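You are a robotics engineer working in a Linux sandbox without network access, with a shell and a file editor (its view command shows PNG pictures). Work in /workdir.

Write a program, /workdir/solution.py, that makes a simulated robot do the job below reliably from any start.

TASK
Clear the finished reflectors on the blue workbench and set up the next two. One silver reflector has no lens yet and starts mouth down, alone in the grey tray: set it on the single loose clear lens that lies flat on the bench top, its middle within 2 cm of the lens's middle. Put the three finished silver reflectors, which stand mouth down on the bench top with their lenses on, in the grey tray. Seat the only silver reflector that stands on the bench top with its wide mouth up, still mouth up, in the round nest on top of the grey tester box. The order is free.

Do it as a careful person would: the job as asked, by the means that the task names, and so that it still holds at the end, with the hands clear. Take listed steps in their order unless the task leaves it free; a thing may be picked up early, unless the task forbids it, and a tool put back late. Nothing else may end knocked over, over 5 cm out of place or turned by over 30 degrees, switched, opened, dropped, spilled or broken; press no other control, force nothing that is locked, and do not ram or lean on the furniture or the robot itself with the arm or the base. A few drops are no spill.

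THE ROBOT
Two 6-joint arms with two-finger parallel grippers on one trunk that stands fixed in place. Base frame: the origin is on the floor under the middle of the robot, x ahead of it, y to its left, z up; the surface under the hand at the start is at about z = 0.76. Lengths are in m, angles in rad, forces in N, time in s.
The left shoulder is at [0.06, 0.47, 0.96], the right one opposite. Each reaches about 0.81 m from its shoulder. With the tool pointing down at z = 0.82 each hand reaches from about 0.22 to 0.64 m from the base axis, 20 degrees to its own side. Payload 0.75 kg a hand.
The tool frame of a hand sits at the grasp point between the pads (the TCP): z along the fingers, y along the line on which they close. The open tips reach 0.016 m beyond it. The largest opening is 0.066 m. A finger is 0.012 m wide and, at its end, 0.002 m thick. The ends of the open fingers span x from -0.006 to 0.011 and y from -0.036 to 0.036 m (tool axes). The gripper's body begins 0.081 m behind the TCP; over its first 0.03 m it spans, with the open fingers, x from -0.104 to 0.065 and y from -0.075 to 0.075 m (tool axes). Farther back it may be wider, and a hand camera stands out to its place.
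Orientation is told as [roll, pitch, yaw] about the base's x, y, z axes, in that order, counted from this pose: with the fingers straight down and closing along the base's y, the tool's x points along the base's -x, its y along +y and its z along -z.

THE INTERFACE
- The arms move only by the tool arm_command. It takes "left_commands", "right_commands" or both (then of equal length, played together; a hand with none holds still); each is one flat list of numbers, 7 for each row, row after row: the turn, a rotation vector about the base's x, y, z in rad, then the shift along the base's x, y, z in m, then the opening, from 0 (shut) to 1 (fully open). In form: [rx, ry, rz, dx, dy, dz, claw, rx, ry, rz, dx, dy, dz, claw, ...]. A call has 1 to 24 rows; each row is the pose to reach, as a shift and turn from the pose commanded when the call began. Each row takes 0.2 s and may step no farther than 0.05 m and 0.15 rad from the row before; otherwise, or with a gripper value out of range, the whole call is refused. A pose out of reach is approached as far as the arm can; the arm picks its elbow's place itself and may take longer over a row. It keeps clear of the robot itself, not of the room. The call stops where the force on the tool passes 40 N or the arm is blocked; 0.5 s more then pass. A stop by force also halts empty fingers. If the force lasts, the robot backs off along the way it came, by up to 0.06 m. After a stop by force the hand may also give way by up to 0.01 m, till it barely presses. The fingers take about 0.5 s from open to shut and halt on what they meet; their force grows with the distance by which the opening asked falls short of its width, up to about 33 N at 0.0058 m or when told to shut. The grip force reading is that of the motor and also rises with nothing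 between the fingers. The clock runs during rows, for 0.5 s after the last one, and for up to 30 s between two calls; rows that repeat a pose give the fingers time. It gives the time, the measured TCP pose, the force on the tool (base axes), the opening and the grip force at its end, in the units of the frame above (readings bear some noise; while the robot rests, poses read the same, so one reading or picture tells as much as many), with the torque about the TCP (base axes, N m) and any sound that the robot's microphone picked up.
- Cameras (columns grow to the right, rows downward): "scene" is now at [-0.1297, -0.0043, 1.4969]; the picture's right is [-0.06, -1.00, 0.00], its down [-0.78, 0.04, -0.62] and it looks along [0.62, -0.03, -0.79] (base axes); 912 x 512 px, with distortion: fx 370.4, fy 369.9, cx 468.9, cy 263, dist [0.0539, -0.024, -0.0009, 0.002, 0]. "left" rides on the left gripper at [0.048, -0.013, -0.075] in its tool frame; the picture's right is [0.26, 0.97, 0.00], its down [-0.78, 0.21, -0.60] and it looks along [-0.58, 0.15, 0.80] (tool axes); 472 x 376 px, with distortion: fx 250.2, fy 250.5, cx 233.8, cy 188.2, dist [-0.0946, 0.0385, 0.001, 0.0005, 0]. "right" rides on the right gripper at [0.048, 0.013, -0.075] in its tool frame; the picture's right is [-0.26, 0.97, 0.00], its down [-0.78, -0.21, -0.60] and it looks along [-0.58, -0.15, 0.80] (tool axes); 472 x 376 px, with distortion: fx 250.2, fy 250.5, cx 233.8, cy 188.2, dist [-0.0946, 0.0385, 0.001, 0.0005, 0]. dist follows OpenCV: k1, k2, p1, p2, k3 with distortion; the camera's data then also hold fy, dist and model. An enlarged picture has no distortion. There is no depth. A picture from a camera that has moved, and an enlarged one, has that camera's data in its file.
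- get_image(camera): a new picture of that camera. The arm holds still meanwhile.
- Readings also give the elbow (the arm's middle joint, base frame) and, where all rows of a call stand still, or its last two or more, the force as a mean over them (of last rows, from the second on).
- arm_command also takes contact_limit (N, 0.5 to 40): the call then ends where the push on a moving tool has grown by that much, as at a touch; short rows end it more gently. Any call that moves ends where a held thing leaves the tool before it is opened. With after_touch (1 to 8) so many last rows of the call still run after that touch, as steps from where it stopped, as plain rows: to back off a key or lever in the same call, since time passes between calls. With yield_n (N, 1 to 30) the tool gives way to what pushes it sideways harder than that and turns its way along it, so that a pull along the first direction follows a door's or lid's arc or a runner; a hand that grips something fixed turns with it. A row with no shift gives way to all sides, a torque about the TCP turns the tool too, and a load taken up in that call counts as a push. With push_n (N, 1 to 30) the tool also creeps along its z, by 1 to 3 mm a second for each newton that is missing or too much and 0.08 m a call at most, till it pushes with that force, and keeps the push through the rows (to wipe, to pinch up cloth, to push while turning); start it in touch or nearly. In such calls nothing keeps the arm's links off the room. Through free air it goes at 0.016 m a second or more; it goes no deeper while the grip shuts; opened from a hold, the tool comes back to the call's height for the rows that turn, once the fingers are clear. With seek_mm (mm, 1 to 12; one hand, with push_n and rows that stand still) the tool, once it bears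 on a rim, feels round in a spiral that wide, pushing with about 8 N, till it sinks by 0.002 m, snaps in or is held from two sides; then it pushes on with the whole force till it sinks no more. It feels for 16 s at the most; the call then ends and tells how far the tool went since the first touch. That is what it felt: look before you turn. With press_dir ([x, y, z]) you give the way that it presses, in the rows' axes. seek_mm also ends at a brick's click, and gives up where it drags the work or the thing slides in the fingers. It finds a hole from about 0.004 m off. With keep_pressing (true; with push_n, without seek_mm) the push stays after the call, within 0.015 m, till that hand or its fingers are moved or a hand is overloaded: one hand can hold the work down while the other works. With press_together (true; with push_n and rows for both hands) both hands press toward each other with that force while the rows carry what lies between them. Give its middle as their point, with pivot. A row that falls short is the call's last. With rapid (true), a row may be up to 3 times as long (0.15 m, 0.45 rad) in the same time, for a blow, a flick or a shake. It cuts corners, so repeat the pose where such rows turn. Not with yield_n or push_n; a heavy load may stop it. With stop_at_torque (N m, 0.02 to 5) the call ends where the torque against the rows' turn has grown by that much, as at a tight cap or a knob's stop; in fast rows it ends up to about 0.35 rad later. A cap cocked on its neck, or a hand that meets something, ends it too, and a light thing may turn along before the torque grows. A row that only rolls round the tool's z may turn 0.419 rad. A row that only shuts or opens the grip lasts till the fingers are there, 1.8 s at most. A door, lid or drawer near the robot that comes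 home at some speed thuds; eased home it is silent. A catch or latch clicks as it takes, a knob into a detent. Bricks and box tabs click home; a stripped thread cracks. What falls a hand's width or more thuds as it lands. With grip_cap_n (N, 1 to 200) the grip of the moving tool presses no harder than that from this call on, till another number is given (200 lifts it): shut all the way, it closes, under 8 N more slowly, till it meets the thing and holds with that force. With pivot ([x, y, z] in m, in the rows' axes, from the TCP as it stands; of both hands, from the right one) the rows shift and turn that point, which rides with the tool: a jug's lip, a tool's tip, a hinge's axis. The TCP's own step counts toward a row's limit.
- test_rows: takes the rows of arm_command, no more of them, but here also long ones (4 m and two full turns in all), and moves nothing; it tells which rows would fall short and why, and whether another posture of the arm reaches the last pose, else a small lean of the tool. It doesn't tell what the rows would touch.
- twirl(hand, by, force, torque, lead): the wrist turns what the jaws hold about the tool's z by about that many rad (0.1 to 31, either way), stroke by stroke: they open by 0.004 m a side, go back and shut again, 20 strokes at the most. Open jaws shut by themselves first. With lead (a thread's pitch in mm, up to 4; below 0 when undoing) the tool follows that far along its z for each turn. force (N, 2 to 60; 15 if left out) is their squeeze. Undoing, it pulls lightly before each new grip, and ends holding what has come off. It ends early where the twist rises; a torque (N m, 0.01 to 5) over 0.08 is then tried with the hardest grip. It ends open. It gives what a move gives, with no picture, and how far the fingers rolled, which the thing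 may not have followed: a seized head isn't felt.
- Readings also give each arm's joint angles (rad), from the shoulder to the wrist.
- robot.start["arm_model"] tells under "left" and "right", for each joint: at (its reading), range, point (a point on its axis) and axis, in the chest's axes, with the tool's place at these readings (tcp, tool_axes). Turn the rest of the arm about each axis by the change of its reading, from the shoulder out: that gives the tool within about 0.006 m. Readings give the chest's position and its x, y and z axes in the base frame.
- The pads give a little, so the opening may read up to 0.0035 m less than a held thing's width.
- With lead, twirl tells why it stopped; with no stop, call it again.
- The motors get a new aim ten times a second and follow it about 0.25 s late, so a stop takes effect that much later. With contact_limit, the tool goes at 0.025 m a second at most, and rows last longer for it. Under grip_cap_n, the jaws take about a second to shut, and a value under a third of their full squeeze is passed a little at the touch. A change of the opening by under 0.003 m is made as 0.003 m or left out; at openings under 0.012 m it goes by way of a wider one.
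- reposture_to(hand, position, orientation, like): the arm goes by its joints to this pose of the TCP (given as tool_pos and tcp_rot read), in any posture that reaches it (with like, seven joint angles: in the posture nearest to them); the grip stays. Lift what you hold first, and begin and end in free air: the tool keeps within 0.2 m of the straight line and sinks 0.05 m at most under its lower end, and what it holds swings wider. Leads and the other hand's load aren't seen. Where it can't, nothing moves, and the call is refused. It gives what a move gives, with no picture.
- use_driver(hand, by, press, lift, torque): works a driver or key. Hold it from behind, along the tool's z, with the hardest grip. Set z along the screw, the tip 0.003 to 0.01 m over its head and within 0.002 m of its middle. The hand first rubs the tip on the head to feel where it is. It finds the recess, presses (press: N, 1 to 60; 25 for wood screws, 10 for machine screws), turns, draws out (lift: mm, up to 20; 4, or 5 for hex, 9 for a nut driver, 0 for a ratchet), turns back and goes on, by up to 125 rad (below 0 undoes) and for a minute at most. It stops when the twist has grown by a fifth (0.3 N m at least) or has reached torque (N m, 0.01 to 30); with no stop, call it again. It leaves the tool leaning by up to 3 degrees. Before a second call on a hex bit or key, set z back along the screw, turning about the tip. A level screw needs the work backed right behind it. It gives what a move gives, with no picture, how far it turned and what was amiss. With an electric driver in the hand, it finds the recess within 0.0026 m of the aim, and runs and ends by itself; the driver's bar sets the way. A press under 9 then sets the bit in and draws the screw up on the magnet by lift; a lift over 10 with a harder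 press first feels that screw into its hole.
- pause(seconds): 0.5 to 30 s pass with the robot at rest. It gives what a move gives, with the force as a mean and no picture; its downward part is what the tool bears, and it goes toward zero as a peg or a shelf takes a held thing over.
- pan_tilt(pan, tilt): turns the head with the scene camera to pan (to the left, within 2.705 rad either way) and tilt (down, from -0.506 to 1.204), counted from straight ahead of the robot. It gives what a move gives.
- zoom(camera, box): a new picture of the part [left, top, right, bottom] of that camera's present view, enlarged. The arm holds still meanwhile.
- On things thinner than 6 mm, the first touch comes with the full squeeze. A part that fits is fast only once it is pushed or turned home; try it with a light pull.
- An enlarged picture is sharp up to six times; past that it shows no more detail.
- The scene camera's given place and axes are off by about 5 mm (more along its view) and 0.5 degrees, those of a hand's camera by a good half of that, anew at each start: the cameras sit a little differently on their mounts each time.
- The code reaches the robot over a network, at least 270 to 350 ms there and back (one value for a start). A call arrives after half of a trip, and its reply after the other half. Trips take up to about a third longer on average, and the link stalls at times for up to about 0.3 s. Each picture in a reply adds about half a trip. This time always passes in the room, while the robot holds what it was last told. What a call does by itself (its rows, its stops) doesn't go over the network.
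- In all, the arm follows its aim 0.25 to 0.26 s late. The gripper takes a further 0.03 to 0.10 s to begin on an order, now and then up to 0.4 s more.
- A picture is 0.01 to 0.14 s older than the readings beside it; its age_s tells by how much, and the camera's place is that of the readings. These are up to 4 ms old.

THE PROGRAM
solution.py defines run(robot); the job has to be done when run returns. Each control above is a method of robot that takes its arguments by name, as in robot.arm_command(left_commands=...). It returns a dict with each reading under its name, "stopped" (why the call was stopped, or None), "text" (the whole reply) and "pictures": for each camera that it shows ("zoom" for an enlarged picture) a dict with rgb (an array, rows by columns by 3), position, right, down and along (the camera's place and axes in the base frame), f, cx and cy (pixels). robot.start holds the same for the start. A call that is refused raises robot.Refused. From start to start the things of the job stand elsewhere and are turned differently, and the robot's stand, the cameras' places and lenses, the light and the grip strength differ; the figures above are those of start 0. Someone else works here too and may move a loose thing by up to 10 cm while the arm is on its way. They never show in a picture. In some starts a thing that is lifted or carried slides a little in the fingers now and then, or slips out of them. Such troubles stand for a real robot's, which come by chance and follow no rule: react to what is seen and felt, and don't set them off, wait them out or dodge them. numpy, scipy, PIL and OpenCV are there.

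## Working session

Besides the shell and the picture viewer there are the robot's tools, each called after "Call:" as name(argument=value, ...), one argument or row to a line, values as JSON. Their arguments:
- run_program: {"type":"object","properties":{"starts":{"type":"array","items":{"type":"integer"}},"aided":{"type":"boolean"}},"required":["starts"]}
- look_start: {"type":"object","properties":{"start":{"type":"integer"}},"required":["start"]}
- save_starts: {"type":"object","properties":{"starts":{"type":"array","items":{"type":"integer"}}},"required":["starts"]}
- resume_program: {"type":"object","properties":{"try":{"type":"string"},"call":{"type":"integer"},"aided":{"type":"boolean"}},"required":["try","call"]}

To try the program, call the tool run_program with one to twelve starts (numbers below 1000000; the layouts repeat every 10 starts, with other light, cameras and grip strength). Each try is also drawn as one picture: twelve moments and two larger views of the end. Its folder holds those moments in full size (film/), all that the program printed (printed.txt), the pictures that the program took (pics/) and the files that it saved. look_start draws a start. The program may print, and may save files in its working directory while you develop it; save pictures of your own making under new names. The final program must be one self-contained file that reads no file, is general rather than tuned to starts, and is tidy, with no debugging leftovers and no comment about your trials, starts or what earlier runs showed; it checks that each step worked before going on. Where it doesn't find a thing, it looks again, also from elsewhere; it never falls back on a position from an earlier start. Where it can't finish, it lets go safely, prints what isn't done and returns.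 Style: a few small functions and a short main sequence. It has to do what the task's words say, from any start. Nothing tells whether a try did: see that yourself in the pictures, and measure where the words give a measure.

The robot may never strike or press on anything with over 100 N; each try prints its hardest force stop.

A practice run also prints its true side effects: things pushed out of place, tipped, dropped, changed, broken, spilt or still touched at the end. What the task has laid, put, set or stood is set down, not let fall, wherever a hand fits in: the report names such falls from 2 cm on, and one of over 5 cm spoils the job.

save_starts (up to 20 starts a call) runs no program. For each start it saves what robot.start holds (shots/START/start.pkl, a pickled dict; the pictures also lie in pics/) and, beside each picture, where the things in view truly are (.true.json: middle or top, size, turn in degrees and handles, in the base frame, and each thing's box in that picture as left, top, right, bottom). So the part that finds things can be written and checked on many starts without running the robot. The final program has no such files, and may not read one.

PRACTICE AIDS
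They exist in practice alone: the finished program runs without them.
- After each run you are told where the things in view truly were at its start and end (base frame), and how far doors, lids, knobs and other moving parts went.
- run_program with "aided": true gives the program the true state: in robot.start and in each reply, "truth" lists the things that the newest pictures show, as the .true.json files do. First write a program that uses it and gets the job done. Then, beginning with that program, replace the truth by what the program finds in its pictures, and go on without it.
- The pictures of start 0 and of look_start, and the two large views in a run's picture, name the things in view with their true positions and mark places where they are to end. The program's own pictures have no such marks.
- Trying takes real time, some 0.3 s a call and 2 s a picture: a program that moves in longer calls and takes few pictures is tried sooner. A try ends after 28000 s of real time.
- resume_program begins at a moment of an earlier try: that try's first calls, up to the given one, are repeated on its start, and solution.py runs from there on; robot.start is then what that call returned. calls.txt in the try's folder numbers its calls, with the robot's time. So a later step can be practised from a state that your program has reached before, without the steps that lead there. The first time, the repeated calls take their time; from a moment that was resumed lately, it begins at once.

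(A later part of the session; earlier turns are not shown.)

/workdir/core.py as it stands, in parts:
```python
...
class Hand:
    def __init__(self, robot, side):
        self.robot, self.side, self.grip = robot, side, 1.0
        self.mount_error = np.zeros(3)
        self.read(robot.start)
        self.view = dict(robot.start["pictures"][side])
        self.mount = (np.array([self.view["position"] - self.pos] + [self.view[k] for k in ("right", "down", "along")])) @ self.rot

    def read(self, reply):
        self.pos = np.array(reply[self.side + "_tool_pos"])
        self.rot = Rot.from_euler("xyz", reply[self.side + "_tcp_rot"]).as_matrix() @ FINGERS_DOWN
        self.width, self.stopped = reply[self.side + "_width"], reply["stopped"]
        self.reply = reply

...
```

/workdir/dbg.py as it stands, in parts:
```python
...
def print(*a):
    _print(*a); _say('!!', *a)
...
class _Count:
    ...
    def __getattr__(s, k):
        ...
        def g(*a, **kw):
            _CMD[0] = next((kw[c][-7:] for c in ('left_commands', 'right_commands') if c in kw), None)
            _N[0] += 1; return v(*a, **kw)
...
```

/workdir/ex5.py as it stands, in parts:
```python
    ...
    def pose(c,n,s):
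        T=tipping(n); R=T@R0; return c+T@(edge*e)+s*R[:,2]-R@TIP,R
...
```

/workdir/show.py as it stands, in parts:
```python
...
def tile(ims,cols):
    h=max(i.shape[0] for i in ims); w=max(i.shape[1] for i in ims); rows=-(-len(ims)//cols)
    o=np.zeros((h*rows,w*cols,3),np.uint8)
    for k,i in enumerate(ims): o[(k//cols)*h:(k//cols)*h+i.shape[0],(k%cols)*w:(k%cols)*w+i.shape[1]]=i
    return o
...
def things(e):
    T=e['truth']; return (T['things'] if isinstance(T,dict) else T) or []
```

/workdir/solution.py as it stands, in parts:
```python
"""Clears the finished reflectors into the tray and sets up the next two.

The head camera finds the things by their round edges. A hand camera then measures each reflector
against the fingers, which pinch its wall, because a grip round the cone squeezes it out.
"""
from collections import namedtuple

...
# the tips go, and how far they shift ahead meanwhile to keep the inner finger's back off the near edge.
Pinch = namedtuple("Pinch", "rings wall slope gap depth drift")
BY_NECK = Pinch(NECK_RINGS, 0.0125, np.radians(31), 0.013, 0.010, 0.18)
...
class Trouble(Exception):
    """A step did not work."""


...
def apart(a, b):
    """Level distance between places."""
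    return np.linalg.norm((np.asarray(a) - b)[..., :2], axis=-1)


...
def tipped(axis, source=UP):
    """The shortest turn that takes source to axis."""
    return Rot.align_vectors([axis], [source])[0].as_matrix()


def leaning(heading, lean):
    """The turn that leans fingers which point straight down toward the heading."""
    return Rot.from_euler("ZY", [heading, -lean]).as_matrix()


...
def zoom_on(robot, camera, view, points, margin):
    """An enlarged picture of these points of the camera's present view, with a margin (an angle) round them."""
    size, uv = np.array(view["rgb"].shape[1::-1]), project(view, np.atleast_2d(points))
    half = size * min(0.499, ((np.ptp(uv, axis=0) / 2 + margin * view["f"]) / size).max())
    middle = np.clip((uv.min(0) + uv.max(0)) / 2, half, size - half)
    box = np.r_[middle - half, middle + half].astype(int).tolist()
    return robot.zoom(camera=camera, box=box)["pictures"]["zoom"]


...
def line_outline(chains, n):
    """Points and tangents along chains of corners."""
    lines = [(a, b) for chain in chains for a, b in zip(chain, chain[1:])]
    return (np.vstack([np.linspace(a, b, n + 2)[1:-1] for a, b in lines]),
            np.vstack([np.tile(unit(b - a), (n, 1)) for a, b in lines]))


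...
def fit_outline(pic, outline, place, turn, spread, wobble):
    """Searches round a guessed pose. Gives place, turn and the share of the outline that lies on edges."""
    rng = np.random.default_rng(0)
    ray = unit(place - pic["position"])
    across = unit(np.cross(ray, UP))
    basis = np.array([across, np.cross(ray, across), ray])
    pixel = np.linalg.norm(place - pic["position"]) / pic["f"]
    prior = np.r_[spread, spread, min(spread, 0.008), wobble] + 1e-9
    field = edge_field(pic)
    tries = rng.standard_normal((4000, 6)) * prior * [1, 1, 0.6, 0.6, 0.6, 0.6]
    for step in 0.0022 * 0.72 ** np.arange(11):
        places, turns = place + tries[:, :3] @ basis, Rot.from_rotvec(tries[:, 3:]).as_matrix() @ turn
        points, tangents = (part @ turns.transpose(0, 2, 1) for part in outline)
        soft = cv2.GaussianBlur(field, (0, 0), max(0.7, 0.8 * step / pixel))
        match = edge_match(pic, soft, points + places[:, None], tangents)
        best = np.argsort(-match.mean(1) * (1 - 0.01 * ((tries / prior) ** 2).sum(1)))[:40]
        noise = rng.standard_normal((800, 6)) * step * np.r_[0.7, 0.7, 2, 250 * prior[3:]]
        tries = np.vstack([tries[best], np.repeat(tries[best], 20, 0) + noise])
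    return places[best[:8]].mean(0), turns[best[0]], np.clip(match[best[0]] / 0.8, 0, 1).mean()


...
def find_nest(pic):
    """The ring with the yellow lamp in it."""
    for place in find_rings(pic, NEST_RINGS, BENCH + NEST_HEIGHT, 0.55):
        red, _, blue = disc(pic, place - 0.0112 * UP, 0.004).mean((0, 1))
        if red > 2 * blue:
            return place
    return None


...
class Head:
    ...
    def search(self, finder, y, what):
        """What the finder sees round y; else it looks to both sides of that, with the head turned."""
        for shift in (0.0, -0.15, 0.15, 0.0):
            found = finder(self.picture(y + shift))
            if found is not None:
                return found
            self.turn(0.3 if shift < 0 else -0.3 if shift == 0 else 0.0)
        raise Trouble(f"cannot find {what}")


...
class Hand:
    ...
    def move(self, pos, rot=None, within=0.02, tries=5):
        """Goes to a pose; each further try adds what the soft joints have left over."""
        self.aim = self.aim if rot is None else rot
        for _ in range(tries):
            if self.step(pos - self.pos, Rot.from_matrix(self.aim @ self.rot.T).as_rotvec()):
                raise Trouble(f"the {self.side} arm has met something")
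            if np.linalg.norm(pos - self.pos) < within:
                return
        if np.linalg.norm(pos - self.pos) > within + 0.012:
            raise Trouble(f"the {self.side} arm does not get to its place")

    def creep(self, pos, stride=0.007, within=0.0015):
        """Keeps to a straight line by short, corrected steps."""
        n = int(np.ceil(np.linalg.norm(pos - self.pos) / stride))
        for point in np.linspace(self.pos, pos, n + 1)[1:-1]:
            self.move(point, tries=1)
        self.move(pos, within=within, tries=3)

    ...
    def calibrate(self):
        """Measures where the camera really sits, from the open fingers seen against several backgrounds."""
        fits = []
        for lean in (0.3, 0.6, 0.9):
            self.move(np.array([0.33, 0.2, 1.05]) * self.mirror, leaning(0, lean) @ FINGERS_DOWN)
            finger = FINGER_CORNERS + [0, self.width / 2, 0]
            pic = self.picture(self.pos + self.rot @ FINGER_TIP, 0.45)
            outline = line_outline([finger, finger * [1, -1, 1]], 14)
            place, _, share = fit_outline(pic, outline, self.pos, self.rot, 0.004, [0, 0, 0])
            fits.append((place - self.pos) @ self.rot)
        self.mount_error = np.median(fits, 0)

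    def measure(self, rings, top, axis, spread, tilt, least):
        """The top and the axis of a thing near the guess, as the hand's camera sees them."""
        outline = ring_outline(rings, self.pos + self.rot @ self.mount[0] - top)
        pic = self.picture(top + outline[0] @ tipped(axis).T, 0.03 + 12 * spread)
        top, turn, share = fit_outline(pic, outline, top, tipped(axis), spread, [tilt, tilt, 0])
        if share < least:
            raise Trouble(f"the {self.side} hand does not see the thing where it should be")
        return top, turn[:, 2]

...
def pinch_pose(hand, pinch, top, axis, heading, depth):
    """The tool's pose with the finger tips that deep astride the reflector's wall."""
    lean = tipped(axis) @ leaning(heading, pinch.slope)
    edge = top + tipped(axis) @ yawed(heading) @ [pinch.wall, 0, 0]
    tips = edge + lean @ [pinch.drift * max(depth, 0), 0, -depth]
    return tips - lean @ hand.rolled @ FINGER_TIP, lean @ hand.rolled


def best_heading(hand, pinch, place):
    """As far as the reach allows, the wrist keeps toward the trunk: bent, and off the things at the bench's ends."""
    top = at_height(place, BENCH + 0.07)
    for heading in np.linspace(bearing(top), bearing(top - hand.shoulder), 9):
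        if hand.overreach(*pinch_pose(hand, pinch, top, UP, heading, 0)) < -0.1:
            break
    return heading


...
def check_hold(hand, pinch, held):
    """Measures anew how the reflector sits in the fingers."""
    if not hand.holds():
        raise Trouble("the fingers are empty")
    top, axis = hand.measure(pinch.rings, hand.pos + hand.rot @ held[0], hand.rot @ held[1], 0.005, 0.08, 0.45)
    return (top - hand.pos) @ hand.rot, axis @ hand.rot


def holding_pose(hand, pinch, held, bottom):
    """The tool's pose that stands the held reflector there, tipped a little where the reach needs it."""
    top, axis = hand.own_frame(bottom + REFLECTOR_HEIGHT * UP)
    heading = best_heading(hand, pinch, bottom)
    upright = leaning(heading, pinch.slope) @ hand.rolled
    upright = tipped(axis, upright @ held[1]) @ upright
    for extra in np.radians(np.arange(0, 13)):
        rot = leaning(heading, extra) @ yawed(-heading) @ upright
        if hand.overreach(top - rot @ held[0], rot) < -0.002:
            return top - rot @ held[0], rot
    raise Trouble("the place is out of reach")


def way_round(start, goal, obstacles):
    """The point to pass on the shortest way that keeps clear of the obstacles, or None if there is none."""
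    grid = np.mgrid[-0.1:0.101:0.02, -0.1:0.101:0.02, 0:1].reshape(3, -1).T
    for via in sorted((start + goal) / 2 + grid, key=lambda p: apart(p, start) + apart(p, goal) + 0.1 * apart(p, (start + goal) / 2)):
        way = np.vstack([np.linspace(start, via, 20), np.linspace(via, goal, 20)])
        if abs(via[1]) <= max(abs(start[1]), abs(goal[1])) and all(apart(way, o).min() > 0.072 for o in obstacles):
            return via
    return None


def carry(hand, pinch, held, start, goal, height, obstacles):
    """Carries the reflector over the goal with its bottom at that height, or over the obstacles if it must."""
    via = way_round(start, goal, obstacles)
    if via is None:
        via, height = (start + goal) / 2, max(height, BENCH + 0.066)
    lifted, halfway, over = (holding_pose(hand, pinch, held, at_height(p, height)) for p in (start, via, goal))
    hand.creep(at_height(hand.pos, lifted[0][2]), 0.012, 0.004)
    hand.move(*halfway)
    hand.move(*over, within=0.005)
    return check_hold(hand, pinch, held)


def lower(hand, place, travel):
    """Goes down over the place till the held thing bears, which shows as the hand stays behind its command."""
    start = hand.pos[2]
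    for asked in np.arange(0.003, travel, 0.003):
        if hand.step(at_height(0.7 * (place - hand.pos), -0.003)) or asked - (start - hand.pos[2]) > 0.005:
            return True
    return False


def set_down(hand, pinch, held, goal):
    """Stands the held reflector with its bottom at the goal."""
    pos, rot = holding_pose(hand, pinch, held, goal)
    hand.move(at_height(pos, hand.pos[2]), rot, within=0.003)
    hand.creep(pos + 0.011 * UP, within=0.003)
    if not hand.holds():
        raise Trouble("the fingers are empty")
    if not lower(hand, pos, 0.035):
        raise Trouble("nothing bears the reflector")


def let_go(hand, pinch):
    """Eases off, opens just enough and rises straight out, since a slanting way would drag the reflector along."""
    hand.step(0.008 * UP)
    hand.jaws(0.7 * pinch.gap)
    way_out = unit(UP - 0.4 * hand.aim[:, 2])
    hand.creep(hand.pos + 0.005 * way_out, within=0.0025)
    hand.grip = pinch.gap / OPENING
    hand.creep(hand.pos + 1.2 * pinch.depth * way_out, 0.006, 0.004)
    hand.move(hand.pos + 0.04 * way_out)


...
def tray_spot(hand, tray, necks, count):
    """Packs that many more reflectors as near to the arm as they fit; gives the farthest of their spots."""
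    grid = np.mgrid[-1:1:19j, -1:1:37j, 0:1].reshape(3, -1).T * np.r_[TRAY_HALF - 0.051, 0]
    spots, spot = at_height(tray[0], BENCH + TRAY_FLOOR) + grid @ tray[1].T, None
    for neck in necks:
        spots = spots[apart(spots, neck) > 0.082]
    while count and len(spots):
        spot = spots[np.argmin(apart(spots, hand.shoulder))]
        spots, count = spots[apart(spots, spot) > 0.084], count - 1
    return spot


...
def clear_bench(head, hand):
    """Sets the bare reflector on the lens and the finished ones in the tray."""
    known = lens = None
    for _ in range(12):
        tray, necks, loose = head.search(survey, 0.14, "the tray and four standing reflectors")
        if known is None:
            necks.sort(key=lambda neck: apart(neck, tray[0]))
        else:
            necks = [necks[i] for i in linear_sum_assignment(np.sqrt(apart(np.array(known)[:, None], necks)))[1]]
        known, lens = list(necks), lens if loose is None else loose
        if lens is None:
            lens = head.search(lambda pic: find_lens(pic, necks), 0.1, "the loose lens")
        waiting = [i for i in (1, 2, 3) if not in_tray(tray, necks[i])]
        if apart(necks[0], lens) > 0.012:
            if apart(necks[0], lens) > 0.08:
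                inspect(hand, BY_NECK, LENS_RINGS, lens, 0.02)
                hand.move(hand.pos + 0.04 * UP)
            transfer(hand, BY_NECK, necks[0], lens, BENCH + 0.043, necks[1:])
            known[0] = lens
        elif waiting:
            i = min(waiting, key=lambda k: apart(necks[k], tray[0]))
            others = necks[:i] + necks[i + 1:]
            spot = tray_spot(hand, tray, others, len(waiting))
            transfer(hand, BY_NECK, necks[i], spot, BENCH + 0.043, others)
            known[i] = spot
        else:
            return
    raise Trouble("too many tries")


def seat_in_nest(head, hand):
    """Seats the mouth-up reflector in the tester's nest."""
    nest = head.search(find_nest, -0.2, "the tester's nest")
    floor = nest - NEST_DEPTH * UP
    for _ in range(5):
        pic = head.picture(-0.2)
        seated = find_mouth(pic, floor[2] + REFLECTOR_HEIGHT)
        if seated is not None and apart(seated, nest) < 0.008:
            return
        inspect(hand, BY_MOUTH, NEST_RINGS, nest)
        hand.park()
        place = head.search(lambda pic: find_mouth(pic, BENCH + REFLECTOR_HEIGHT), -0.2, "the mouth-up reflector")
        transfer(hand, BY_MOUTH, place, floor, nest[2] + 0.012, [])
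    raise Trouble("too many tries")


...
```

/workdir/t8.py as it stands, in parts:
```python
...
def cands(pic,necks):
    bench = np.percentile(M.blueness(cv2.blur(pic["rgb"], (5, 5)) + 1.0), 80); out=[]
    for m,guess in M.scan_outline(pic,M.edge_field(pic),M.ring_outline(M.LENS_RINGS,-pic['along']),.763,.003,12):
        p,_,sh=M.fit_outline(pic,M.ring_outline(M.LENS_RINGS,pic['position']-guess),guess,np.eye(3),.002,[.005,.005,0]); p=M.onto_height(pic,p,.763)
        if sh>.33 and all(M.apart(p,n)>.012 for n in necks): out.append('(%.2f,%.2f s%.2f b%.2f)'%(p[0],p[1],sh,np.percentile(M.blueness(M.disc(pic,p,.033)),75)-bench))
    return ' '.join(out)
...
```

```bash
cd /workdir && python - <<'EOF'
import glob,re,numpy as np
# level deviation of each hand sighting from what the earlier sightings predicted
dev=[]
for d in sorted(glob.glob('/workdir/runs/009_*')+glob.glob('/workdir/runs/01[01]_*')):
    T=open(d+'/dbg.txt').read()
    m=re.findall(r'd (\S+) (\S+) (\S+) axis.*\ninspect at (\S+) (\S+)',T)
    dev.append([np.hypot(float(a[0]),float(a[1])) for a in m][:8] if len(m)==7 else [np.nan]*7)
print(np.round(np.nanmax(dev,0),1),np.round(np.nanmedian(dev,0),1))
EOF
cat > main.py <<'EOF'
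"""Clears the finished reflectors into the tray and sets up the next two.

The head camera finds the things by their round edges. A hand camera then measures each reflector
against the fingers, which pinch its wall, because a grip round the cone squeezes it out.
After every move the head looks at the bench again, and whatever is not in its place is moved anew.
"""
from collections import namedtuple
from contextlib import contextmanager, suppress

import cv2
import numpy as np
from scipy.ndimage import maximum_filter
from scipy.optimize import linear_sum_assignment
from scipy.spatial.transform import Rotation as Rot

# The robot; places are those of the left arm, and the right one mirrors them.
UP = np.array([0.0, 0.0, 1.0])
FINGERS_DOWN = np.diag([-1.0, 1.0, -1.0])
SIDE = {"left": 1, "right": -1}
SHOULDER = np.array([0.06, 0.47, 0.96])
PARK = np.array([0.27, 0.40, 1.06])
LOOKOUT = np.array([0.33, 0.2, 1.05])
WRIST_TO_TCP, WRIST_REACH, OPENING = 0.2, 0.594, 0.066
FINGER_TIP = np.array([0.0038, 0.0, 0.0153])
FINGER_CORNERS = np.array([[14.5, 12.8, -12], [9, 0, 15.3], [-1.3, 0, 15.3], [-5.5, 0, -12]]) / 1000

# The things. A ring is (radius, height over the thing's top, arc in view in degrees, samples).
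BENCH, REFLECTOR_HEIGHT, LENS_HEIGHT = 0.76, 0.047, 0.003
TRAY_HALF, TRAY_HEIGHT, TRAY_FLOOR = np.array([0.094, 0.139]), 0.03, 0.004
NEST_HEIGHT, NEST_DEPTH = 0.057, 0.012
NECK_RINGS = [(0.015, 0, 360, 24), (0.0132, 0, 360, 40), (0.017, -0.0032, 200, 12),
              (0.0375, -0.045, 200, 36), (0.0353, -0.045, 170, 24)]
MOUTH_RINGS = [(0.0375, 0, 360, 48), (0.035, 0, 360, 48), (0.0132, -0.047, 360, 16)]
NEST_RINGS = [(0.0242, 0, 360, 36), (0.0312, 0, 360, 36), (0.0066, -0.0112, 360, 16), (0.0106, -0.0112, 360, 16)]
LENS_RINGS = [(0.0375, 0, 360, 48), (0.035, 0, 360, 48)]
SILHOUETTE = [(0.018, 0.001, 360, 16), (0.039, -0.046, 360, 32)]

# How a wall is pinched: its place ahead of the axis, its slope, the jaws' gap on the way in, how deep
# the tips go, and how far they shift ahead meanwhile to keep the inner finger's back off the near edge.
Pinch = namedtuple("Pinch", "rings wall slope gap depth drift")
BY_NECK = Pinch(NECK_RINGS, 0.0125, np.radians(31), 0.013, 0.010, 0.18)
BY_MOUTH = Pinch(MOUTH_RINGS, -0.0353, np.radians(23.5), 0.022, 0.019, 0.0)

Thing = namedtuple("Thing", "top axis")
Tray = namedtuple("Tray", "middle axes")
TRIES = 5


class Trouble(Exception):
    """A step did not work."""


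# ---------------------------------------------------------------- geometry

def unit(v):
    return v / np.linalg.norm(v)


def apart(a, b):
    """Level distance between places."""
    return np.linalg.norm((np.asarray(a) - b)[..., :2], axis=-1)


def bearing(v):
    return np.arctan2(v[1], v[0])


def at_height(place, z):
    return np.array([place[0], place[1], z])


def yawed(angle):
    return Rot.from_euler("z", angle).as_matrix()


def tipped(axis, source=UP):
    """The shortest turn that takes source to axis."""
    return Rot.align_vectors([axis], [source])[0].as_matrix()


def leaning(heading, lean):
    """The turn that leans fingers which point straight down toward the heading."""
    return Rot.from_euler("ZY", [heading, -lean]).as_matrix()


def upright(thing):
    return thing.axis[2] > 0.99


# ---------------------------------------------------------------- fitting outlines to pictures

def project(pic, points):
    d = np.asarray(points) - pic["position"]
    depth = np.maximum(d @ pic["along"], 1e-3)
    x, y = d @ pic["right"] / depth, d @ pic["down"] / depth
    return np.stack([pic["cx"] + pic["f"] * x, pic["cy"] + pic["f"] * y], -1).astype(np.float32)


def onto_height(pic, place, z):
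    """Where the camera's ray through the place has that height."""
    ray = place - pic["position"]
    return pic["position"] + ray * (z - pic["position"][2]) / ray[2]


def zoom_on(robot, camera, view, points, margin):
    """An enlarged picture of these points of the camera's present view, with a margin (an angle) round them."""
    size, uv = np.array(view["rgb"].shape[1::-1]), project(view, np.atleast_2d(points))
    half = size * min(0.499, ((np.ptp(uv, axis=0) / 2 + margin * view["f"]) / size).max())
    middle = np.clip((uv.min(0) + uv.max(0)) / 2, half, size - half)
    box = np.r_[middle - half, middle + half].astype(int).tolist()
    return robot.zoom(camera=camera, box=box)["pictures"]["zoom"]


def ring_outline(rings, toward):
    """Points and tangents of the rings' arcs that face that way."""
    points, tangents = [], []
    for radius, height, arc, n in rings:
        a = bearing(toward) + np.radians(arc) * ((np.arange(n) + 0.5) / n - 0.5)
        points.append(np.c_[radius * np.cos(a), radius * np.sin(a), np.full(n, height)])
        tangents.append(np.c_[-np.sin(a), np.cos(a), np.zeros(n)])
    return np.vstack(points), np.vstack(tangents)


def line_outline(chains, n):
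    """Points and tangents along chains of corners."""
    lines = [(a, b) for chain in chains for a, b in zip(chain, chain[1:])]
    return (np.vstack([np.linspace(a, b, n + 2)[1:-1] for a, b in lines]),
            np.vstack([np.tile(unit(b - a), (n, 1)) for a, b in lines]))


def with_edges(pic, known=()):
    """Adds the picture's edges, but for those of known reflectors; at twice their angle, so either contrast counts."""
    grey = cv2.GaussianBlur(np.sqrt(pic["rgb"].astype(np.float32).mean(2) + 4), (0, 0), 1.0)
    gx, gy = cv2.Sobel(grey, cv2.CV_32F, 1, 0), cv2.Sobel(grey, cv2.CV_32F, 0, 1)
    edges = np.dstack([gx * gx - gy * gy, 2 * gx * gy]) / ((np.hypot(gx, gy) + 0.3) ** 1.6)[..., None]
    for top, axis in known:
        rim = project(pic, top + ring_outline(SILHOUETTE, UP)[0] @ tipped(axis).T)
        cv2.fillConvexPoly(edges, cv2.convexHull(rim.round().astype(np.int32)), (0, 0))
    return dict(pic, edges=edges)


def edge_match(pic, edges, points, tangents):
    """How well the edges run along each of the points."""
    uv = project(pic, points)
    tx, ty = np.moveaxis(project(pic, points + 1e-3 * tangents) - uv, -1, 0)
    e = cv2.remap(edges, uv[..., 0], uv[..., 1], cv2.INTER_LINEAR)
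    return (e[..., 0] * (ty * ty - tx * tx) - 2 * e[..., 1] * tx * ty) / (tx * tx + ty * ty + 1e-9)


def fit_outline(pic, outline, place, turn, spread, wobble):
    """Searches round a guessed pose. Gives place, turn and the share of the outline that lies on edges."""
    rng = np.random.default_rng(0)
    ray = unit(place - pic["position"])
    across = unit(np.cross(ray, UP))
    basis = np.array([across, np.cross(ray, across), ray])
    pixel = np.linalg.norm(place - pic["position"]) / pic["f"]
    prior = np.r_[spread, wobble] + 1e-9
    tries = rng.standard_normal((4000, 6)) * prior * [1, 1, 0.6, 0.6, 0.6, 0.6]
    for step in 0.0022 * 0.72 ** np.arange(11):
        places, turns = place + tries[:, :3] @ basis, Rot.from_rotvec(tries[:, 3:]).as_matrix() @ turn
        points, tangents = (part @ turns.transpose(0, 2, 1) for part in outline)
        soft = cv2.GaussianBlur(pic["edges"], (0, 0), max(0.7, 0.8 * step / pixel))
        match = edge_match(pic, soft, points + places[:, None], tangents)
        best = np.argsort(-match.mean(1) * (1 - 0.01 * ((tries / prior) ** 2).sum(1)))[:40]
        noise = rng.standard_normal((800, 6)) * step * np.r_[0.7, 0.7, max(2, 250 * prior[2]), 250 * prior[3:]]
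        tries = np.vstack([tries[best], np.repeat(tries[best], 20, 0) + noise])
    return places[best[:8]].mean(0), turns[best[0]], np.clip(match[best[0]] / 0.8, 0, 1).mean()


def fit_rings(pic, rings, guess, spread, tilt):
    """The thing with these rings near the guess, and the share of them that is seen."""
    turn = tipped(guess.axis)
    outline = ring_outline(rings, (pic["position"] - guess.top) @ turn)
    top, turn, share = fit_outline(pic, outline, guess.top, turn, spread, [tilt, tilt, tilt * (not upright(guess))])
    return Thing(top, turn[:, 2]), share


def scan_outline(pic, outline, turn, height, step, count):
    """The places over the bench where the turned outline matches best, as (match, place)."""
    xs, ys = np.arange(0.24, 0.8, step), np.arange(-0.5, 0.5, step)
    grid = np.stack(np.meshgrid(xs, ys, [height], indexing="ij"), -1)[:, :, 0]
    points, tangents = (part[::2] @ turn.T for part in outline)
    pixel = (pic["position"][2] - height) / -pic["along"][2] / pic["f"]
    soft = cv2.GaussianBlur(pic["edges"], (0, 0), 0.45 * step / pixel)
    match = np.array([edge_match(pic, soft, row[:, None] + points, tangents).mean(1) for row in grid])
    peaks = match == maximum_filter(match, int(0.04 / step))
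    return sorted(zip(match[peaks], grid[peaks]), key=lambda peak: -peak[0])[:count]


# ---------------------------------------------------------------- finding the things

def disc(pic, thing, radius):
    """The colours over the thing's top, by angle and radius."""
    r, a = np.meshgrid(np.linspace(0.1, 1, 24) * radius, np.linspace(0, 2 * np.pi, 72))
    uv = project(pic, thing.top + np.stack([r * np.cos(a), r * np.sin(a), 0 * a], -1) @ tipped(thing.axis).T)
    return cv2.remap(pic["rgb"], uv[..., 0], uv[..., 1], cv2.INTER_LINEAR) + 1.0


def blueness(colours, percentile):
    return np.percentile(np.log((colours[..., 1] + colours[..., 2]) / 2 / colours[..., 0]), percentile)


def find_level(pic, rings, height, least):
    """The level things with these rings whose tops are at that height, the clearest first."""
    for _, place in scan_outline(pic, ring_outline(rings, -pic["along"]), np.eye(3), height, 0.003, 10):
        thing, share = fit_rings(pic, rings, Thing(place, UP), [0.002] * 3, 0.005)
        if share > least:
            yield Thing(onto_height(pic, thing.top, height), UP)


def find_tilted(pic, rings, tilts, least):
    """The things with these rings that lean or lie at about one of these angles, the clearest first."""
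    fits = []
    for tilt in np.radians(tilts):
        for heading in np.linspace(0, 2 * np.pi, 1 + round(18 * np.sin(tilt)), endpoint=False):
            axis = leaning(heading, tilt)[:, 2]
            outline = ring_outline(rings, -pic["along"] @ tipped(axis))
            fits += [fit_rings(pic, rings, Thing(place, axis), [0.003, 0.003, 0.025], 0.15)
                     for _, place in scan_outline(pic, outline, tipped(axis), BENCH + 0.055, 0.004, 3)]
    return [thing for thing, share in sorted(fits, key=lambda fit: -fit[1]) if share > least]


def has_neck(pic, thing):
    return fit_rings(pic, NECK_RINGS[:2], thing, [0.0005] * 3, 0)[1] > 0.8


def has_facets(pic, thing):
    return np.median(abs(np.diff(np.log(disc(pic, thing, 0.03).mean(2)), axis=0))) > 0.06


def find_necks(pic):
    """The four reflectors that are mouth down."""
    necks = []
    for finder in (lambda rest: find_level(rest, NECK_RINGS, BENCH + 0.05, 0.65),
                   lambda rest: find_tilted(rest, NECK_RINGS, (0, 20), 0.6)):
        for thing in finder(with_edges(pic, necks)):
            if has_neck(pic, thing) and all(apart(thing.top, neck.top) > 0.04 for neck in necks):
                necks.append(thing)
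            if len(necks) == 4:
                return necks
    return None


def find_mouth(pic, height):
    """The reflector that stands mouth up with its top at that height, told from the lenses by its facets."""
    return next((thing for thing in find_level(pic, MOUTH_RINGS, height, 0.5) if has_facets(pic, thing)), None)


def find_fallen_mouth(pic):
    return next((thing for thing in find_tilted(pic, MOUTH_RINGS, (0, 30, 64), 0.6) if has_facets(pic, thing)), None)


def find_lens(pic, necks, last=None):
    """The clear lens that shows the blue bench through it, also where a reflector covers half of it."""
    bench = blueness(cv2.blur(pic["rgb"], (5, 5)) + 1.0, 80)
    for lens in find_level(with_edges(pic, necks), LENS_RINGS, BENCH + LENS_HEIGHT, 0.7 if last is None else 0.3):
        if blueness(disc(pic, lens, 0.033), 75) > bench - 0.23 and (last is None or apart(lens.top, last.top) < 0.12):
            return lens
    return None


def find_nest(pic):
    """The ring with the yellow lamp in it."""
    for nest in find_level(pic, NEST_RINGS, BENCH + NEST_HEIGHT, 0.55):
        red, _, blue = disc(pic, Thing(nest.top - NEST_DEPTH * UP, UP), 0.004).mean((0, 1))
        if red > 2 * blue:
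            return nest
    return None


def find_tray(pic):
    """The tray, by its rim and the feet of its long walls."""
    rim = np.c_[TRAY_HALF * [[1, 1], [1, -1], [-1, -1], [-1, 1], [1, 1]], np.zeros(5)]
    foot = 0.98 * rim - (TRAY_HEIGHT - 0.002) * UP
    outline, height = line_outline([rim, foot[:2], foot[2:4]], 24), BENCH + TRAY_HEIGHT
    guesses = [(*scan_outline(pic, outline, turn, height, 0.008, 1)[0], turn)
               for turn in map(yawed, np.radians(np.arange(-90, 90, 6)))]
    _, place, turn = max(guesses, key=lambda guess: guess[0])
    place, turn, share = fit_outline(pic, outline, place, turn, [0.008] * 3, [0, 0, 0.04])
    return Tray(onto_height(pic, place, height), turn) if share > 0.6 else None


# ---------------------------------------------------------------- a hand

class Hand:
    def __init__(self, robot, side):
        self.robot, self.side, self.grip = robot, side, 1.0
        self.mirror = np.array([1, SIDE[side], 1])
        self.shoulder = SHOULDER * self.mirror
        self.rolled = FINGERS_DOWN @ yawed(SIDE[side] * np.pi / 2)
        self.read(robot.start)
        self.aim = self.rot
        self.view = robot.start["pictures"][side]
        self.mount = np.array([self.view["position"] - self.pos, *self.axes(self.view)]) @ self.rot
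        self.mount_error = np.zeros(3)
        self.sightings = []

    @staticmethod
    def axes(pic):
        return np.array([pic["right"], pic["down"], pic["along"]])

    def read(self, reply):
        self.pos = np.array(reply[self.side + "_tool_pos"])
        self.rot = Rot.from_euler("xyz", reply[self.side + "_tcp_rot"]).as_matrix() @ FINGERS_DOWN
        self.width = reply[self.side + "_width"]

    def step(self, shift, turn=np.zeros(3), hold=0, **options):
        """Shifts and turns the commanded pose. Gives the reason if the arm was stopped."""
        n = int(np.ceil(max(1, np.linalg.norm(shift) / 0.03, np.linalg.norm(turn) / 0.12)))
        shares = np.minimum(np.arange(1, n + hold + 1) / n, 1)[:24]
        rows = [[*(turn * share), *(shift * share), self.grip] for share in shares]
        reply = self.robot.arm_command(**{self.side + "_commands": np.ravel(rows).tolist()}, **options)
        self.read(reply)
        return reply["stopped"]

    def move(self, pos, rot=None, within=0.02, tries=5):
        """Goes to a pose; each further try adds what the soft joints have left over."""
        self.aim = self.aim if rot is None else rot
        for _ in range(tries):
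            if self.step(pos - self.pos, Rot.from_matrix(self.aim @ self.rot.T).as_rotvec()):
                raise Trouble(f"the {self.side} arm has met something")
            if np.linalg.norm(pos - self.pos) < within:
                return
        if np.linalg.norm(pos - self.pos) > within + 0.012:
            raise Trouble(f"the {self.side} arm does not get to its place")

    def creep(self, pos, stride=0.007, within=0.0015):
        """Keeps to a straight line by short, corrected steps."""
        n = int(np.ceil(np.linalg.norm(pos - self.pos) / stride))
        for point in np.linspace(self.pos, pos, n + 1)[1:-1]:
            self.move(point, within=0.05, tries=1)
        self.move(pos, within=within, tries=3)

    def jaws(self, width):
        self.grip = width / OPENING
        self.step(np.zeros(3), hold=2, grip_cap_n=20)

    def holds(self):
        return self.grip == 0 and self.width > 0.0011

    def overreach(self, pos, rot):
        return np.linalg.norm(pos - WRIST_TO_TCP * rot[:, 2] - self.shoulder) - WRIST_REACH

    def park(self):
        """Draws back along the fingers, then goes out of the head camera's view."""
        with suppress(Trouble):
            self.move(self.pos + max(0, 0.98 - self.pos[2]) * self.aim[:, 2] / self.aim[2, 2])
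        self.move(PARK * self.mirror, self.rolled)

    def picture(self, points, margin):
        offset, right, down, along = self.mount @ self.rot.T
        view = dict(self.view, position=self.pos + offset, right=right, down=down, along=along)
        pic = zoom_on(self.robot, self.side, view, points, margin)
        self.rot = Rot.from_matrix(self.axes(pic).T @ self.mount[1:]).as_matrix()
        self.pos = pic["position"] - self.rot @ self.mount[0]
        return with_edges(dict(pic, position=pic["position"] - self.rot @ self.mount_error))

    def calibrate(self):
        """Measures where the camera really sits, from the open fingers seen against several backgrounds."""
        errors = []
        for lean in (0.3, 0.6, 0.9):
            self.move(LOOKOUT * self.mirror, leaning(0, lean) @ FINGERS_DOWN)
            finger = FINGER_CORNERS + [0, self.width / 2, 0]
            pic = self.picture(self.pos + self.rot @ FINGER_TIP, 0.45)
            outline = line_outline([finger, finger * [1, -1, 1]], 14)
            place, _, share = fit_outline(pic, outline, self.pos, self.rot, [0.004] * 3, [0, 0, 0])
            if share > 0.6:
                errors.append((place - self.pos) @ self.rot)
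        self.mount_error = np.median(errors or [self.mount_error], 0)

    def measure(self, rings, guess, spread, tilt, least):
        """The thing near the guess, as the hand's camera sees it."""
        pic = self.picture(guess.top + ring_outline(rings, UP)[0] @ tipped(guess.axis).T, 0.03 + 12 * spread)
        thing, share = fit_rings(pic, rings, guess, [spread, spread, min(spread, 0.008)], tilt)
        if share < least:
            raise Trouble(f"the {self.side} hand does not see the thing where it should be")
        return thing

    def own_frame(self, thing):
        """A thing seen by the head, in terms of this arm's readings, going by the nearest one that both have seen."""
        if not self.sightings:
            return thing
        by_head, by_hand = min(reversed(self.sightings), key=lambda pair: apart(pair[0].top, thing.top))
        return Thing(thing.top + by_hand.top - by_head.top, tipped(by_hand.axis) @ thing.axis)


def views(hand, y):
    """Pictures of the bench round that y: the head's, again with the head turned, then the hand's from above."""
    for pan in (0.0, 0.15, -0.15):
        hand.robot.pan_tilt(pan=pan, tilt=0.9)
        view = hand.robot.get_image(camera="scene")["pictures"]["scene"]
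        yield with_edges(zoom_on(hand.robot, "scene", view, [0.47, y + 0.6 * pan, BENCH], 0.231))
    for x in (0.33, 0.45):
        hand.grip = 1.0
        hand.move(np.array([x, y, 0.99]), leaning(0, 0.5) @ FINGERS_DOWN)
        pic = hand.picture(at_height(hand.pos, BENCH), 1)
        hand.park()
        middle = at_height(pic["position"], BENCH)
        yield dict(pic, position=pic["position"] + middle - hand.own_frame(Thing(middle, UP)).top)


def search(hand, y, what, finder):
    for pic in views(hand, y):
        found = finder(pic)
        if found is not None:
            return found
    raise Trouble(f"cannot find {what}")


# ---------------------------------------------------------------- picking up and setting down

def pinch_pose(hand, pinch, thing, heading, depth):
    """The tool's pose with the finger tips that deep astride the reflector's wall."""
    lean = tipped(thing.axis) @ leaning(heading, pinch.slope)
    edge = thing.top + tipped(thing.axis) @ yawed(heading) @ [pinch.wall, 0, 0]
    tips = edge + lean @ [pinch.drift * max(depth, 0), 0, -depth]
    rot = lean @ hand.rolled
    if rot[:, 1] @ unit(at_height(thing.top, 0)) * SIDE[hand.side] < 0:
        rot = rot @ yawed(np.pi)
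    return tips - rot @ FINGER_TIP, rot


def usual_heading(hand, pinch, place):
    """As far as the reach allows, the wrist keeps toward the trunk: bent, and off the things at the bench's ends."""
    thing = Thing(at_height(place, BENCH + 0.07), UP)
    for heading in np.linspace(bearing(place), bearing(place - hand.shoulder), 9):
        if hand.overreach(*pinch_pose(hand, pinch, thing, heading, 0)) < -0.1:
            break
    return heading


def choose_grasp(hand, pinch, thing):
    """The pinch and heading nearest to the usual ones that the arm reaches with the hand well above the bench."""
    usual = usual_heading(hand, pinch, thing.top)
    for extra in np.radians([0, 4, 8, 12]):
        steeper = pinch._replace(slope=pinch.slope + extra)
        for swing in np.radians(sorted(range(-180, 180, 10), key=abs)):
            pos, rot = pinch_pose(hand, steeper, thing, usual + swing, pinch.depth)
            if rot[2, 2] < -0.7 and hand.overreach(pos, rot) < 0:
                return steeper, usual + swing
    raise Trouble("the reflector is out of reach")


def inspect(hand, pinch, rings, seen, rise=0.0):
    """Measures from close by what the head has seen, and notes how the two differ."""
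    guess = hand.own_frame(seen)
    pinch, heading = choose_grasp(hand, pinch, guess)
    pos, rot = pinch_pose(hand, pinch, Thing(guess.top + rise * UP, guess.axis), heading, -0.06)
    hand.grip = 0.8
    hand.move(at_height(pos - 0.06 * rot[:, 2], max(pos[2] + 0.05, 0.94)), rot)
    hand.move(pos)
    thing = hand.measure(rings, guess, 0.014, 0.07, 0.6)
    if seen.axis is UP:
        if hand.sightings and apart(thing.top, guess.top) > 0.018:
            hand.sightings.clear()
            raise Trouble("something has been moved")
        hand.sightings.append((seen, thing))
    return thing


def pick(hand, pinch, seen):
    """Pinches and lifts the reflector that the head has seen. Gives it in the tool's frame."""
    thing = inspect(hand, pinch, pinch.rings, seen)
    pinch, heading = choose_grasp(hand, pinch, thing)
    hand.grip = pinch.gap / OPENING
    for depth, within in ((-0.024, 0.007), (-0.01, 0.004)):
        hand.move(*pinch_pose(hand, pinch, thing, heading, depth), within=within)
        thing = hand.measure(pinch.rings, thing, 0.004, 0.02, 0.5)
    for depth in (0.0, pinch.depth):
        hand.creep(pinch_pose(hand, pinch, thing, heading, depth)[0], 0.005)
    hand.jaws(0)
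    held = Thing((thing.top - hand.pos) @ hand.rot, thing.axis @ hand.rot)
    hand.creep(hand.pos + 0.014 * UP, within=0.004)
    return check_hold(hand, pinch, held)


def check_hold(hand, pinch, held):
    """Measures anew how the reflector sits in the fingers."""
    if not hand.holds():
        raise Trouble("the fingers are empty")
    thing = hand.measure(pinch.rings, Thing(hand.pos + hand.rot @ held.top, hand.rot @ held.axis), 0.005, 0.08, 0.42)
    return Thing((thing.top - hand.pos) @ hand.rot, thing.axis @ hand.rot)


def holding_pose(hand, pinch, held, bottom):
    """The tool's pose that stands the held reflector there, tipped a little where the reach needs it."""
    top, axis = hand.own_frame(Thing(bottom + REFLECTOR_HEIGHT * UP, UP))
    righted = tipped(UP, hand.aim @ held.axis) @ hand.aim
    now = bearing(righted[:, 2])
    heading = now + np.clip(bearing(yawed(usual_heading(hand, pinch, bottom) - now)[:, 0]), -1.5, 1.5)
    for extra in np.radians(np.arange(13)):
        rot = tipped(axis) @ leaning(heading, extra) @ yawed(-now) @ righted
        if hand.overreach(top - rot @ held.top, rot) < -0.002:
            return top - rot @ held.top, rot
    raise Trouble("the place is out of reach")


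def way_round(start, goal, obstacles):
    """The point to pass on the shortest way that keeps clear of the obstacles, or None if there is none."""
    middle = (start + goal) / 2
    vias = middle + np.mgrid[-0.1:0.101:0.02, -0.1:0.101:0.02, 0:1].reshape(3, -1).T
    for via in sorted(vias, key=lambda p: apart(p, start) + apart(p, goal) + 0.1 * apart(p, middle)):
        way = np.vstack([np.linspace(start, via, 20), np.linspace(via, goal, 20)])
        inward = abs(via[1]) <= max(abs(start[1]), abs(goal[1]))
        if inward and all(apart(way, obstacle.top).min() > 0.072 for obstacle in obstacles):
            return via
    return None


def carry(hand, pinch, held, start, goal, height, obstacles):
    """Carries the reflector over the goal with its bottom at that height, or over the obstacles if it must."""
    via = way_round(start, goal, obstacles)
    if via is None:
        via, height = (start + goal) / 2, max(height, BENCH + 0.066)
    lifted = holding_pose(hand, pinch, held, at_height(start, height))
    hand.creep(at_height(hand.pos, max(lifted[0][2], hand.pos[2])), 0.012, 0.004)
    if not upright(Thing(start, hand.rot @ held.axis)):
        hand.move(*lifted)
    for place, within in ((via, 0.02), (goal, 0.005)):
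        if not hand.holds():
            raise Trouble("the fingers are empty")
        hand.move(*holding_pose(hand, pinch, held, at_height(place, height)), within=within)
    return check_hold(hand, pinch, held)


def lower(hand, place, travel):
    """Goes down over the place till the held thing bears, which shows as the hand stays behind its command."""
    start = hand.pos[2]
    for asked in np.arange(0.003, travel, 0.003):
        if hand.step(at_height(0.7 * (place - hand.pos), -0.003)) or asked - (start - hand.pos[2]) > 0.005:
            return True
        if not hand.holds():
            break
    return False


def set_down(hand, pinch, held, goal):
    """Stands the held reflector with its bottom at the goal."""
    pos, rot = holding_pose(hand, pinch, held, goal)
    hand.move(at_height(pos, hand.pos[2]), rot, within=0.003)
    hand.creep(pos + 0.011 * UP, within=0.003)
    if not lower(hand, pos, 0.035):
        raise Trouble("the reflector does not come to bear")


def let_go(hand, pinch):
    """Eases off, opens just enough and rises straight out, since a slanting way would drag the reflector along."""
    hand.step(0.008 * UP)
    hand.jaws(0.7 * pinch.gap)
    way_out = unit(UP - 0.4 * hand.aim[:, 2])
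    hand.creep(hand.pos + 0.005 * way_out, within=0.0025)
    hand.grip = pinch.gap / OPENING
    hand.creep(hand.pos + 1.2 * pinch.depth * way_out, 0.006, 0.004)
    hand.move(hand.pos + 0.04 * way_out)


@contextmanager
def attempt(hand, pinch):
    """However the steps within end, the hand lets go of what it holds on firm ground, and parks."""
    try:
        yield
    except (Trouble, hand.robot.Refused) as trouble:
        print(f"A step failed: {trouble}.")
        if hand.holds():
            hand.step(-0.03 * UP, contact_limit=18)
            lower(hand, hand.pos, 0.12)
    with suppress(Trouble):
        let_go(hand, pinch)
    hand.park()


def transfer(hand, pinch, seen, goal, height, obstacles=()):
    held = pick(hand, pinch, seen)
    held = carry(hand, pinch, held, seen.top, goal, height, obstacles)
    set_down(hand, pinch, held, goal)


# ---------------------------------------------------------------- the job

def in_tray(tray, reflector):
    return upright(reflector) and (abs((reflector.top - tray.middle) @ tray.axes)[:2] < TRAY_HALF - 0.025).all()


def on_lens(reflector, lens):
    return upright(reflector) and apart(reflector.top, lens.top) < 0.012


def tray_spot(hand, tray, others, count):
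    """Packs that many more reflectors as near to the arm as they fit; gives the farthest of their spots."""
    grid = np.mgrid[-1:1:19j, -1:1:37j, 0:1].reshape(3, -1).T * np.r_[TRAY_HALF - 0.051, 0]
    spots = at_height(tray.middle, BENCH + TRAY_FLOOR) + grid @ tray.axes.T
    for other in others:
        spots = spots[apart(spots, other.top) > 0.082]
    if not len(spots):
        raise Trouble("the tray has no room")
    while count and len(spots):
        spot = spots[np.argmin(apart(spots, hand.shoulder))]
        spots, count = spots[apart(spots, spot) > 0.084], count - 1
    return spot


def survey(hand, expected, lens):
    """The tray, the mouth-down reflectors with the bare one first, and the lens, last seen if it is covered."""
    def finder(pic):
        tray, necks = find_tray(pic), find_necks(pic)
        seen = necks and (find_lens(pic, necks, lens) or lens)
        return (tray, necks, seen) if tray and seen else None

    tray, necks, lens = search(hand, 0.14, "the tray, the lens and four mouth-down reflectors", finder)
    tops = np.array([neck.top for neck in necks])
    if expected is None:
        order = np.argsort(apart(tops, tray.middle))
    else:
        order = linear_sum_assignment(np.sqrt(apart(np.array(expected)[:, None], tops)))[1]
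    return tray, [necks[i] for i in order], lens


def clear_bench(hand):
    """Sets the bare reflector on the lens and the finished ones in the tray."""
    expected, lens, tries = None, None, [TRIES] * 4
    while True:
        tray, necks, lens = survey(hand, expected, lens)
        expected = [neck.top for neck in necks]
        waiting = sorted((i for i in (1, 2, 3) if not in_tray(tray, necks[i])),
                         key=lambda i: apart(necks[i].top, tray.middle))
        wrong = ([] if on_lens(necks[0], lens) else [0]) + waiting
        i = next((i for i in wrong if tries[i]), None)
        if i is None:
            break
        tries[i], others = tries[i] - 1, necks[:i] + necks[i + 1:]
        with attempt(hand, BY_NECK):
            goal = tray_spot(hand, tray, others, len(waiting)) if i else lens.top
            if i == 0 and apart(necks[0].top, lens.top) > 0.08:
                inspect(hand, BY_NECK, LENS_RINGS, lens, 0.02)
                hand.move(hand.pos + 0.04 * UP)
            transfer(hand, BY_NECK, necks[i], goal, BENCH + 0.043, others)
            expected[i] = goal
    if wrong:
        raise Trouble(f"{len(wrong)} of them could not be put in place")


def seat_in_nest(hand):
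    """Seats the mouth-up reflector in the tester's nest."""
    def finder(pic):
        seated = find_mouth(pic, floor[2] + REFLECTOR_HEIGHT)
        if seated and apart(seated.top, nest.top) < 0.008:
            return seated
        return find_mouth(pic, BENCH + REFLECTOR_HEIGHT) or find_fallen_mouth(pic)

    nest = search(hand, -0.24, "the tester's nest", find_nest)
    floor = nest.top - NEST_DEPTH * UP
    for tries_left in range(TRIES, -1, -1):
        reflector = search(hand, -0.24, "the mouth-up reflector", finder)
        if upright(reflector) and apart(reflector.top, nest.top) < 0.008:
            return
        if tries_left:
            with attempt(hand, BY_MOUTH):
                if not hand.sightings:
                    inspect(hand, BY_MOUTH, NEST_RINGS, nest)
                    hand.move(hand.pos + 0.04 * UP)
                transfer(hand, BY_MOUTH, reflector, floor, nest.top[2] + 0.012)
    raise Trouble("it does not sit in the nest")


def run(robot):
    left, right = Hand(robot, "left"), Hand(robot, "right")
    for hand in (left, right):
        hand.calibrate()
        hand.park()
    for what, job, hand in (("the mouth-up reflector in the nest", seat_in_nest, right),
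                            ("the reflectors on the lens and in the tray", clear_bench, left)):
        try:
            job(hand)
        except (Trouble, robot.Refused) as trouble:
            print(f"Not done: {what} ({trouble}).")
EOF
cat > t6.py <<'EOF'
import pickle,time,numpy as np, main as M
R=lambda p: None if p is None else np.round(p[0][:2],3)
for s in range(0,10):
    log=pickle.load(open(f'runs/004_start{s}/log.pkl','rb')); t=time.time()
    pic=M.with_edges(log['zl']['pic']); tr=M.find_tray(pic); n=M.find_necks(pic); l=M.find_lens(pic,n); t1=time.time()-t
    pic=M.with_edges(log['zr']['pic'])
    print(s,round(t1,1),R(tr),[x.axis is M.UP for x in n],R(l),R(M.find_mouth(pic,.807)),R(M.find_nest(pic)))
EOF
python t6.py
```

```text
[21.7  8.6  7.3  5.2  2.8 22.6  9. ] [12.7  6.3  3.3  1.2  1.9 10.6  3.5]
0 2.5 [0.631 0.072] [True, True, True, True] [0.425 0.055] [ 0.417 -0.265] [ 0.603 -0.304]
1 2.4 [0.617 0.076] [True, True, True, True] [0.465 0.093] [ 0.423 -0.239] [ 0.586 -0.295]
2 2.6 [0.619 0.071] [True, True, True, True] [0.339 0.068] [ 0.46  -0.273] [ 0.596 -0.3  ]
3 2.5 [0.625 0.06 ] [True, True, True, True] [0.433 0.055] [ 0.422 -0.245] [ 0.599 -0.316]
4 2.5 [0.621 0.071] [True, True, True, True] [0.442 0.065] [ 0.363 -0.245] [ 0.59  -0.301]
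5 2.7 [0.612 0.066] [True, True, True, True] [0.46  0.083] [ 0.38  -0.274] [ 0.584 -0.304]
6 2.6 [0.608 0.062] [True, True, True, True] [0.438 0.052] [ 0.441 -0.227] [ 0.581 -0.311]
7 2.4 [0.607 0.062] [True, True, True, True] [0.454 0.079] [ 0.443 -0.274] [ 0.58  -0.311]
8 2.5 [0.623 0.062] [True, True, True, True] [0.462 0.058] [ 0.475 -0.228] [ 0.596 -0.31 ]
9 2.5 [0.617 0.066] [True, True, True, True] [0.386 0.061] [ 0.317 -0.269] [ 0.585 -0.307]
```

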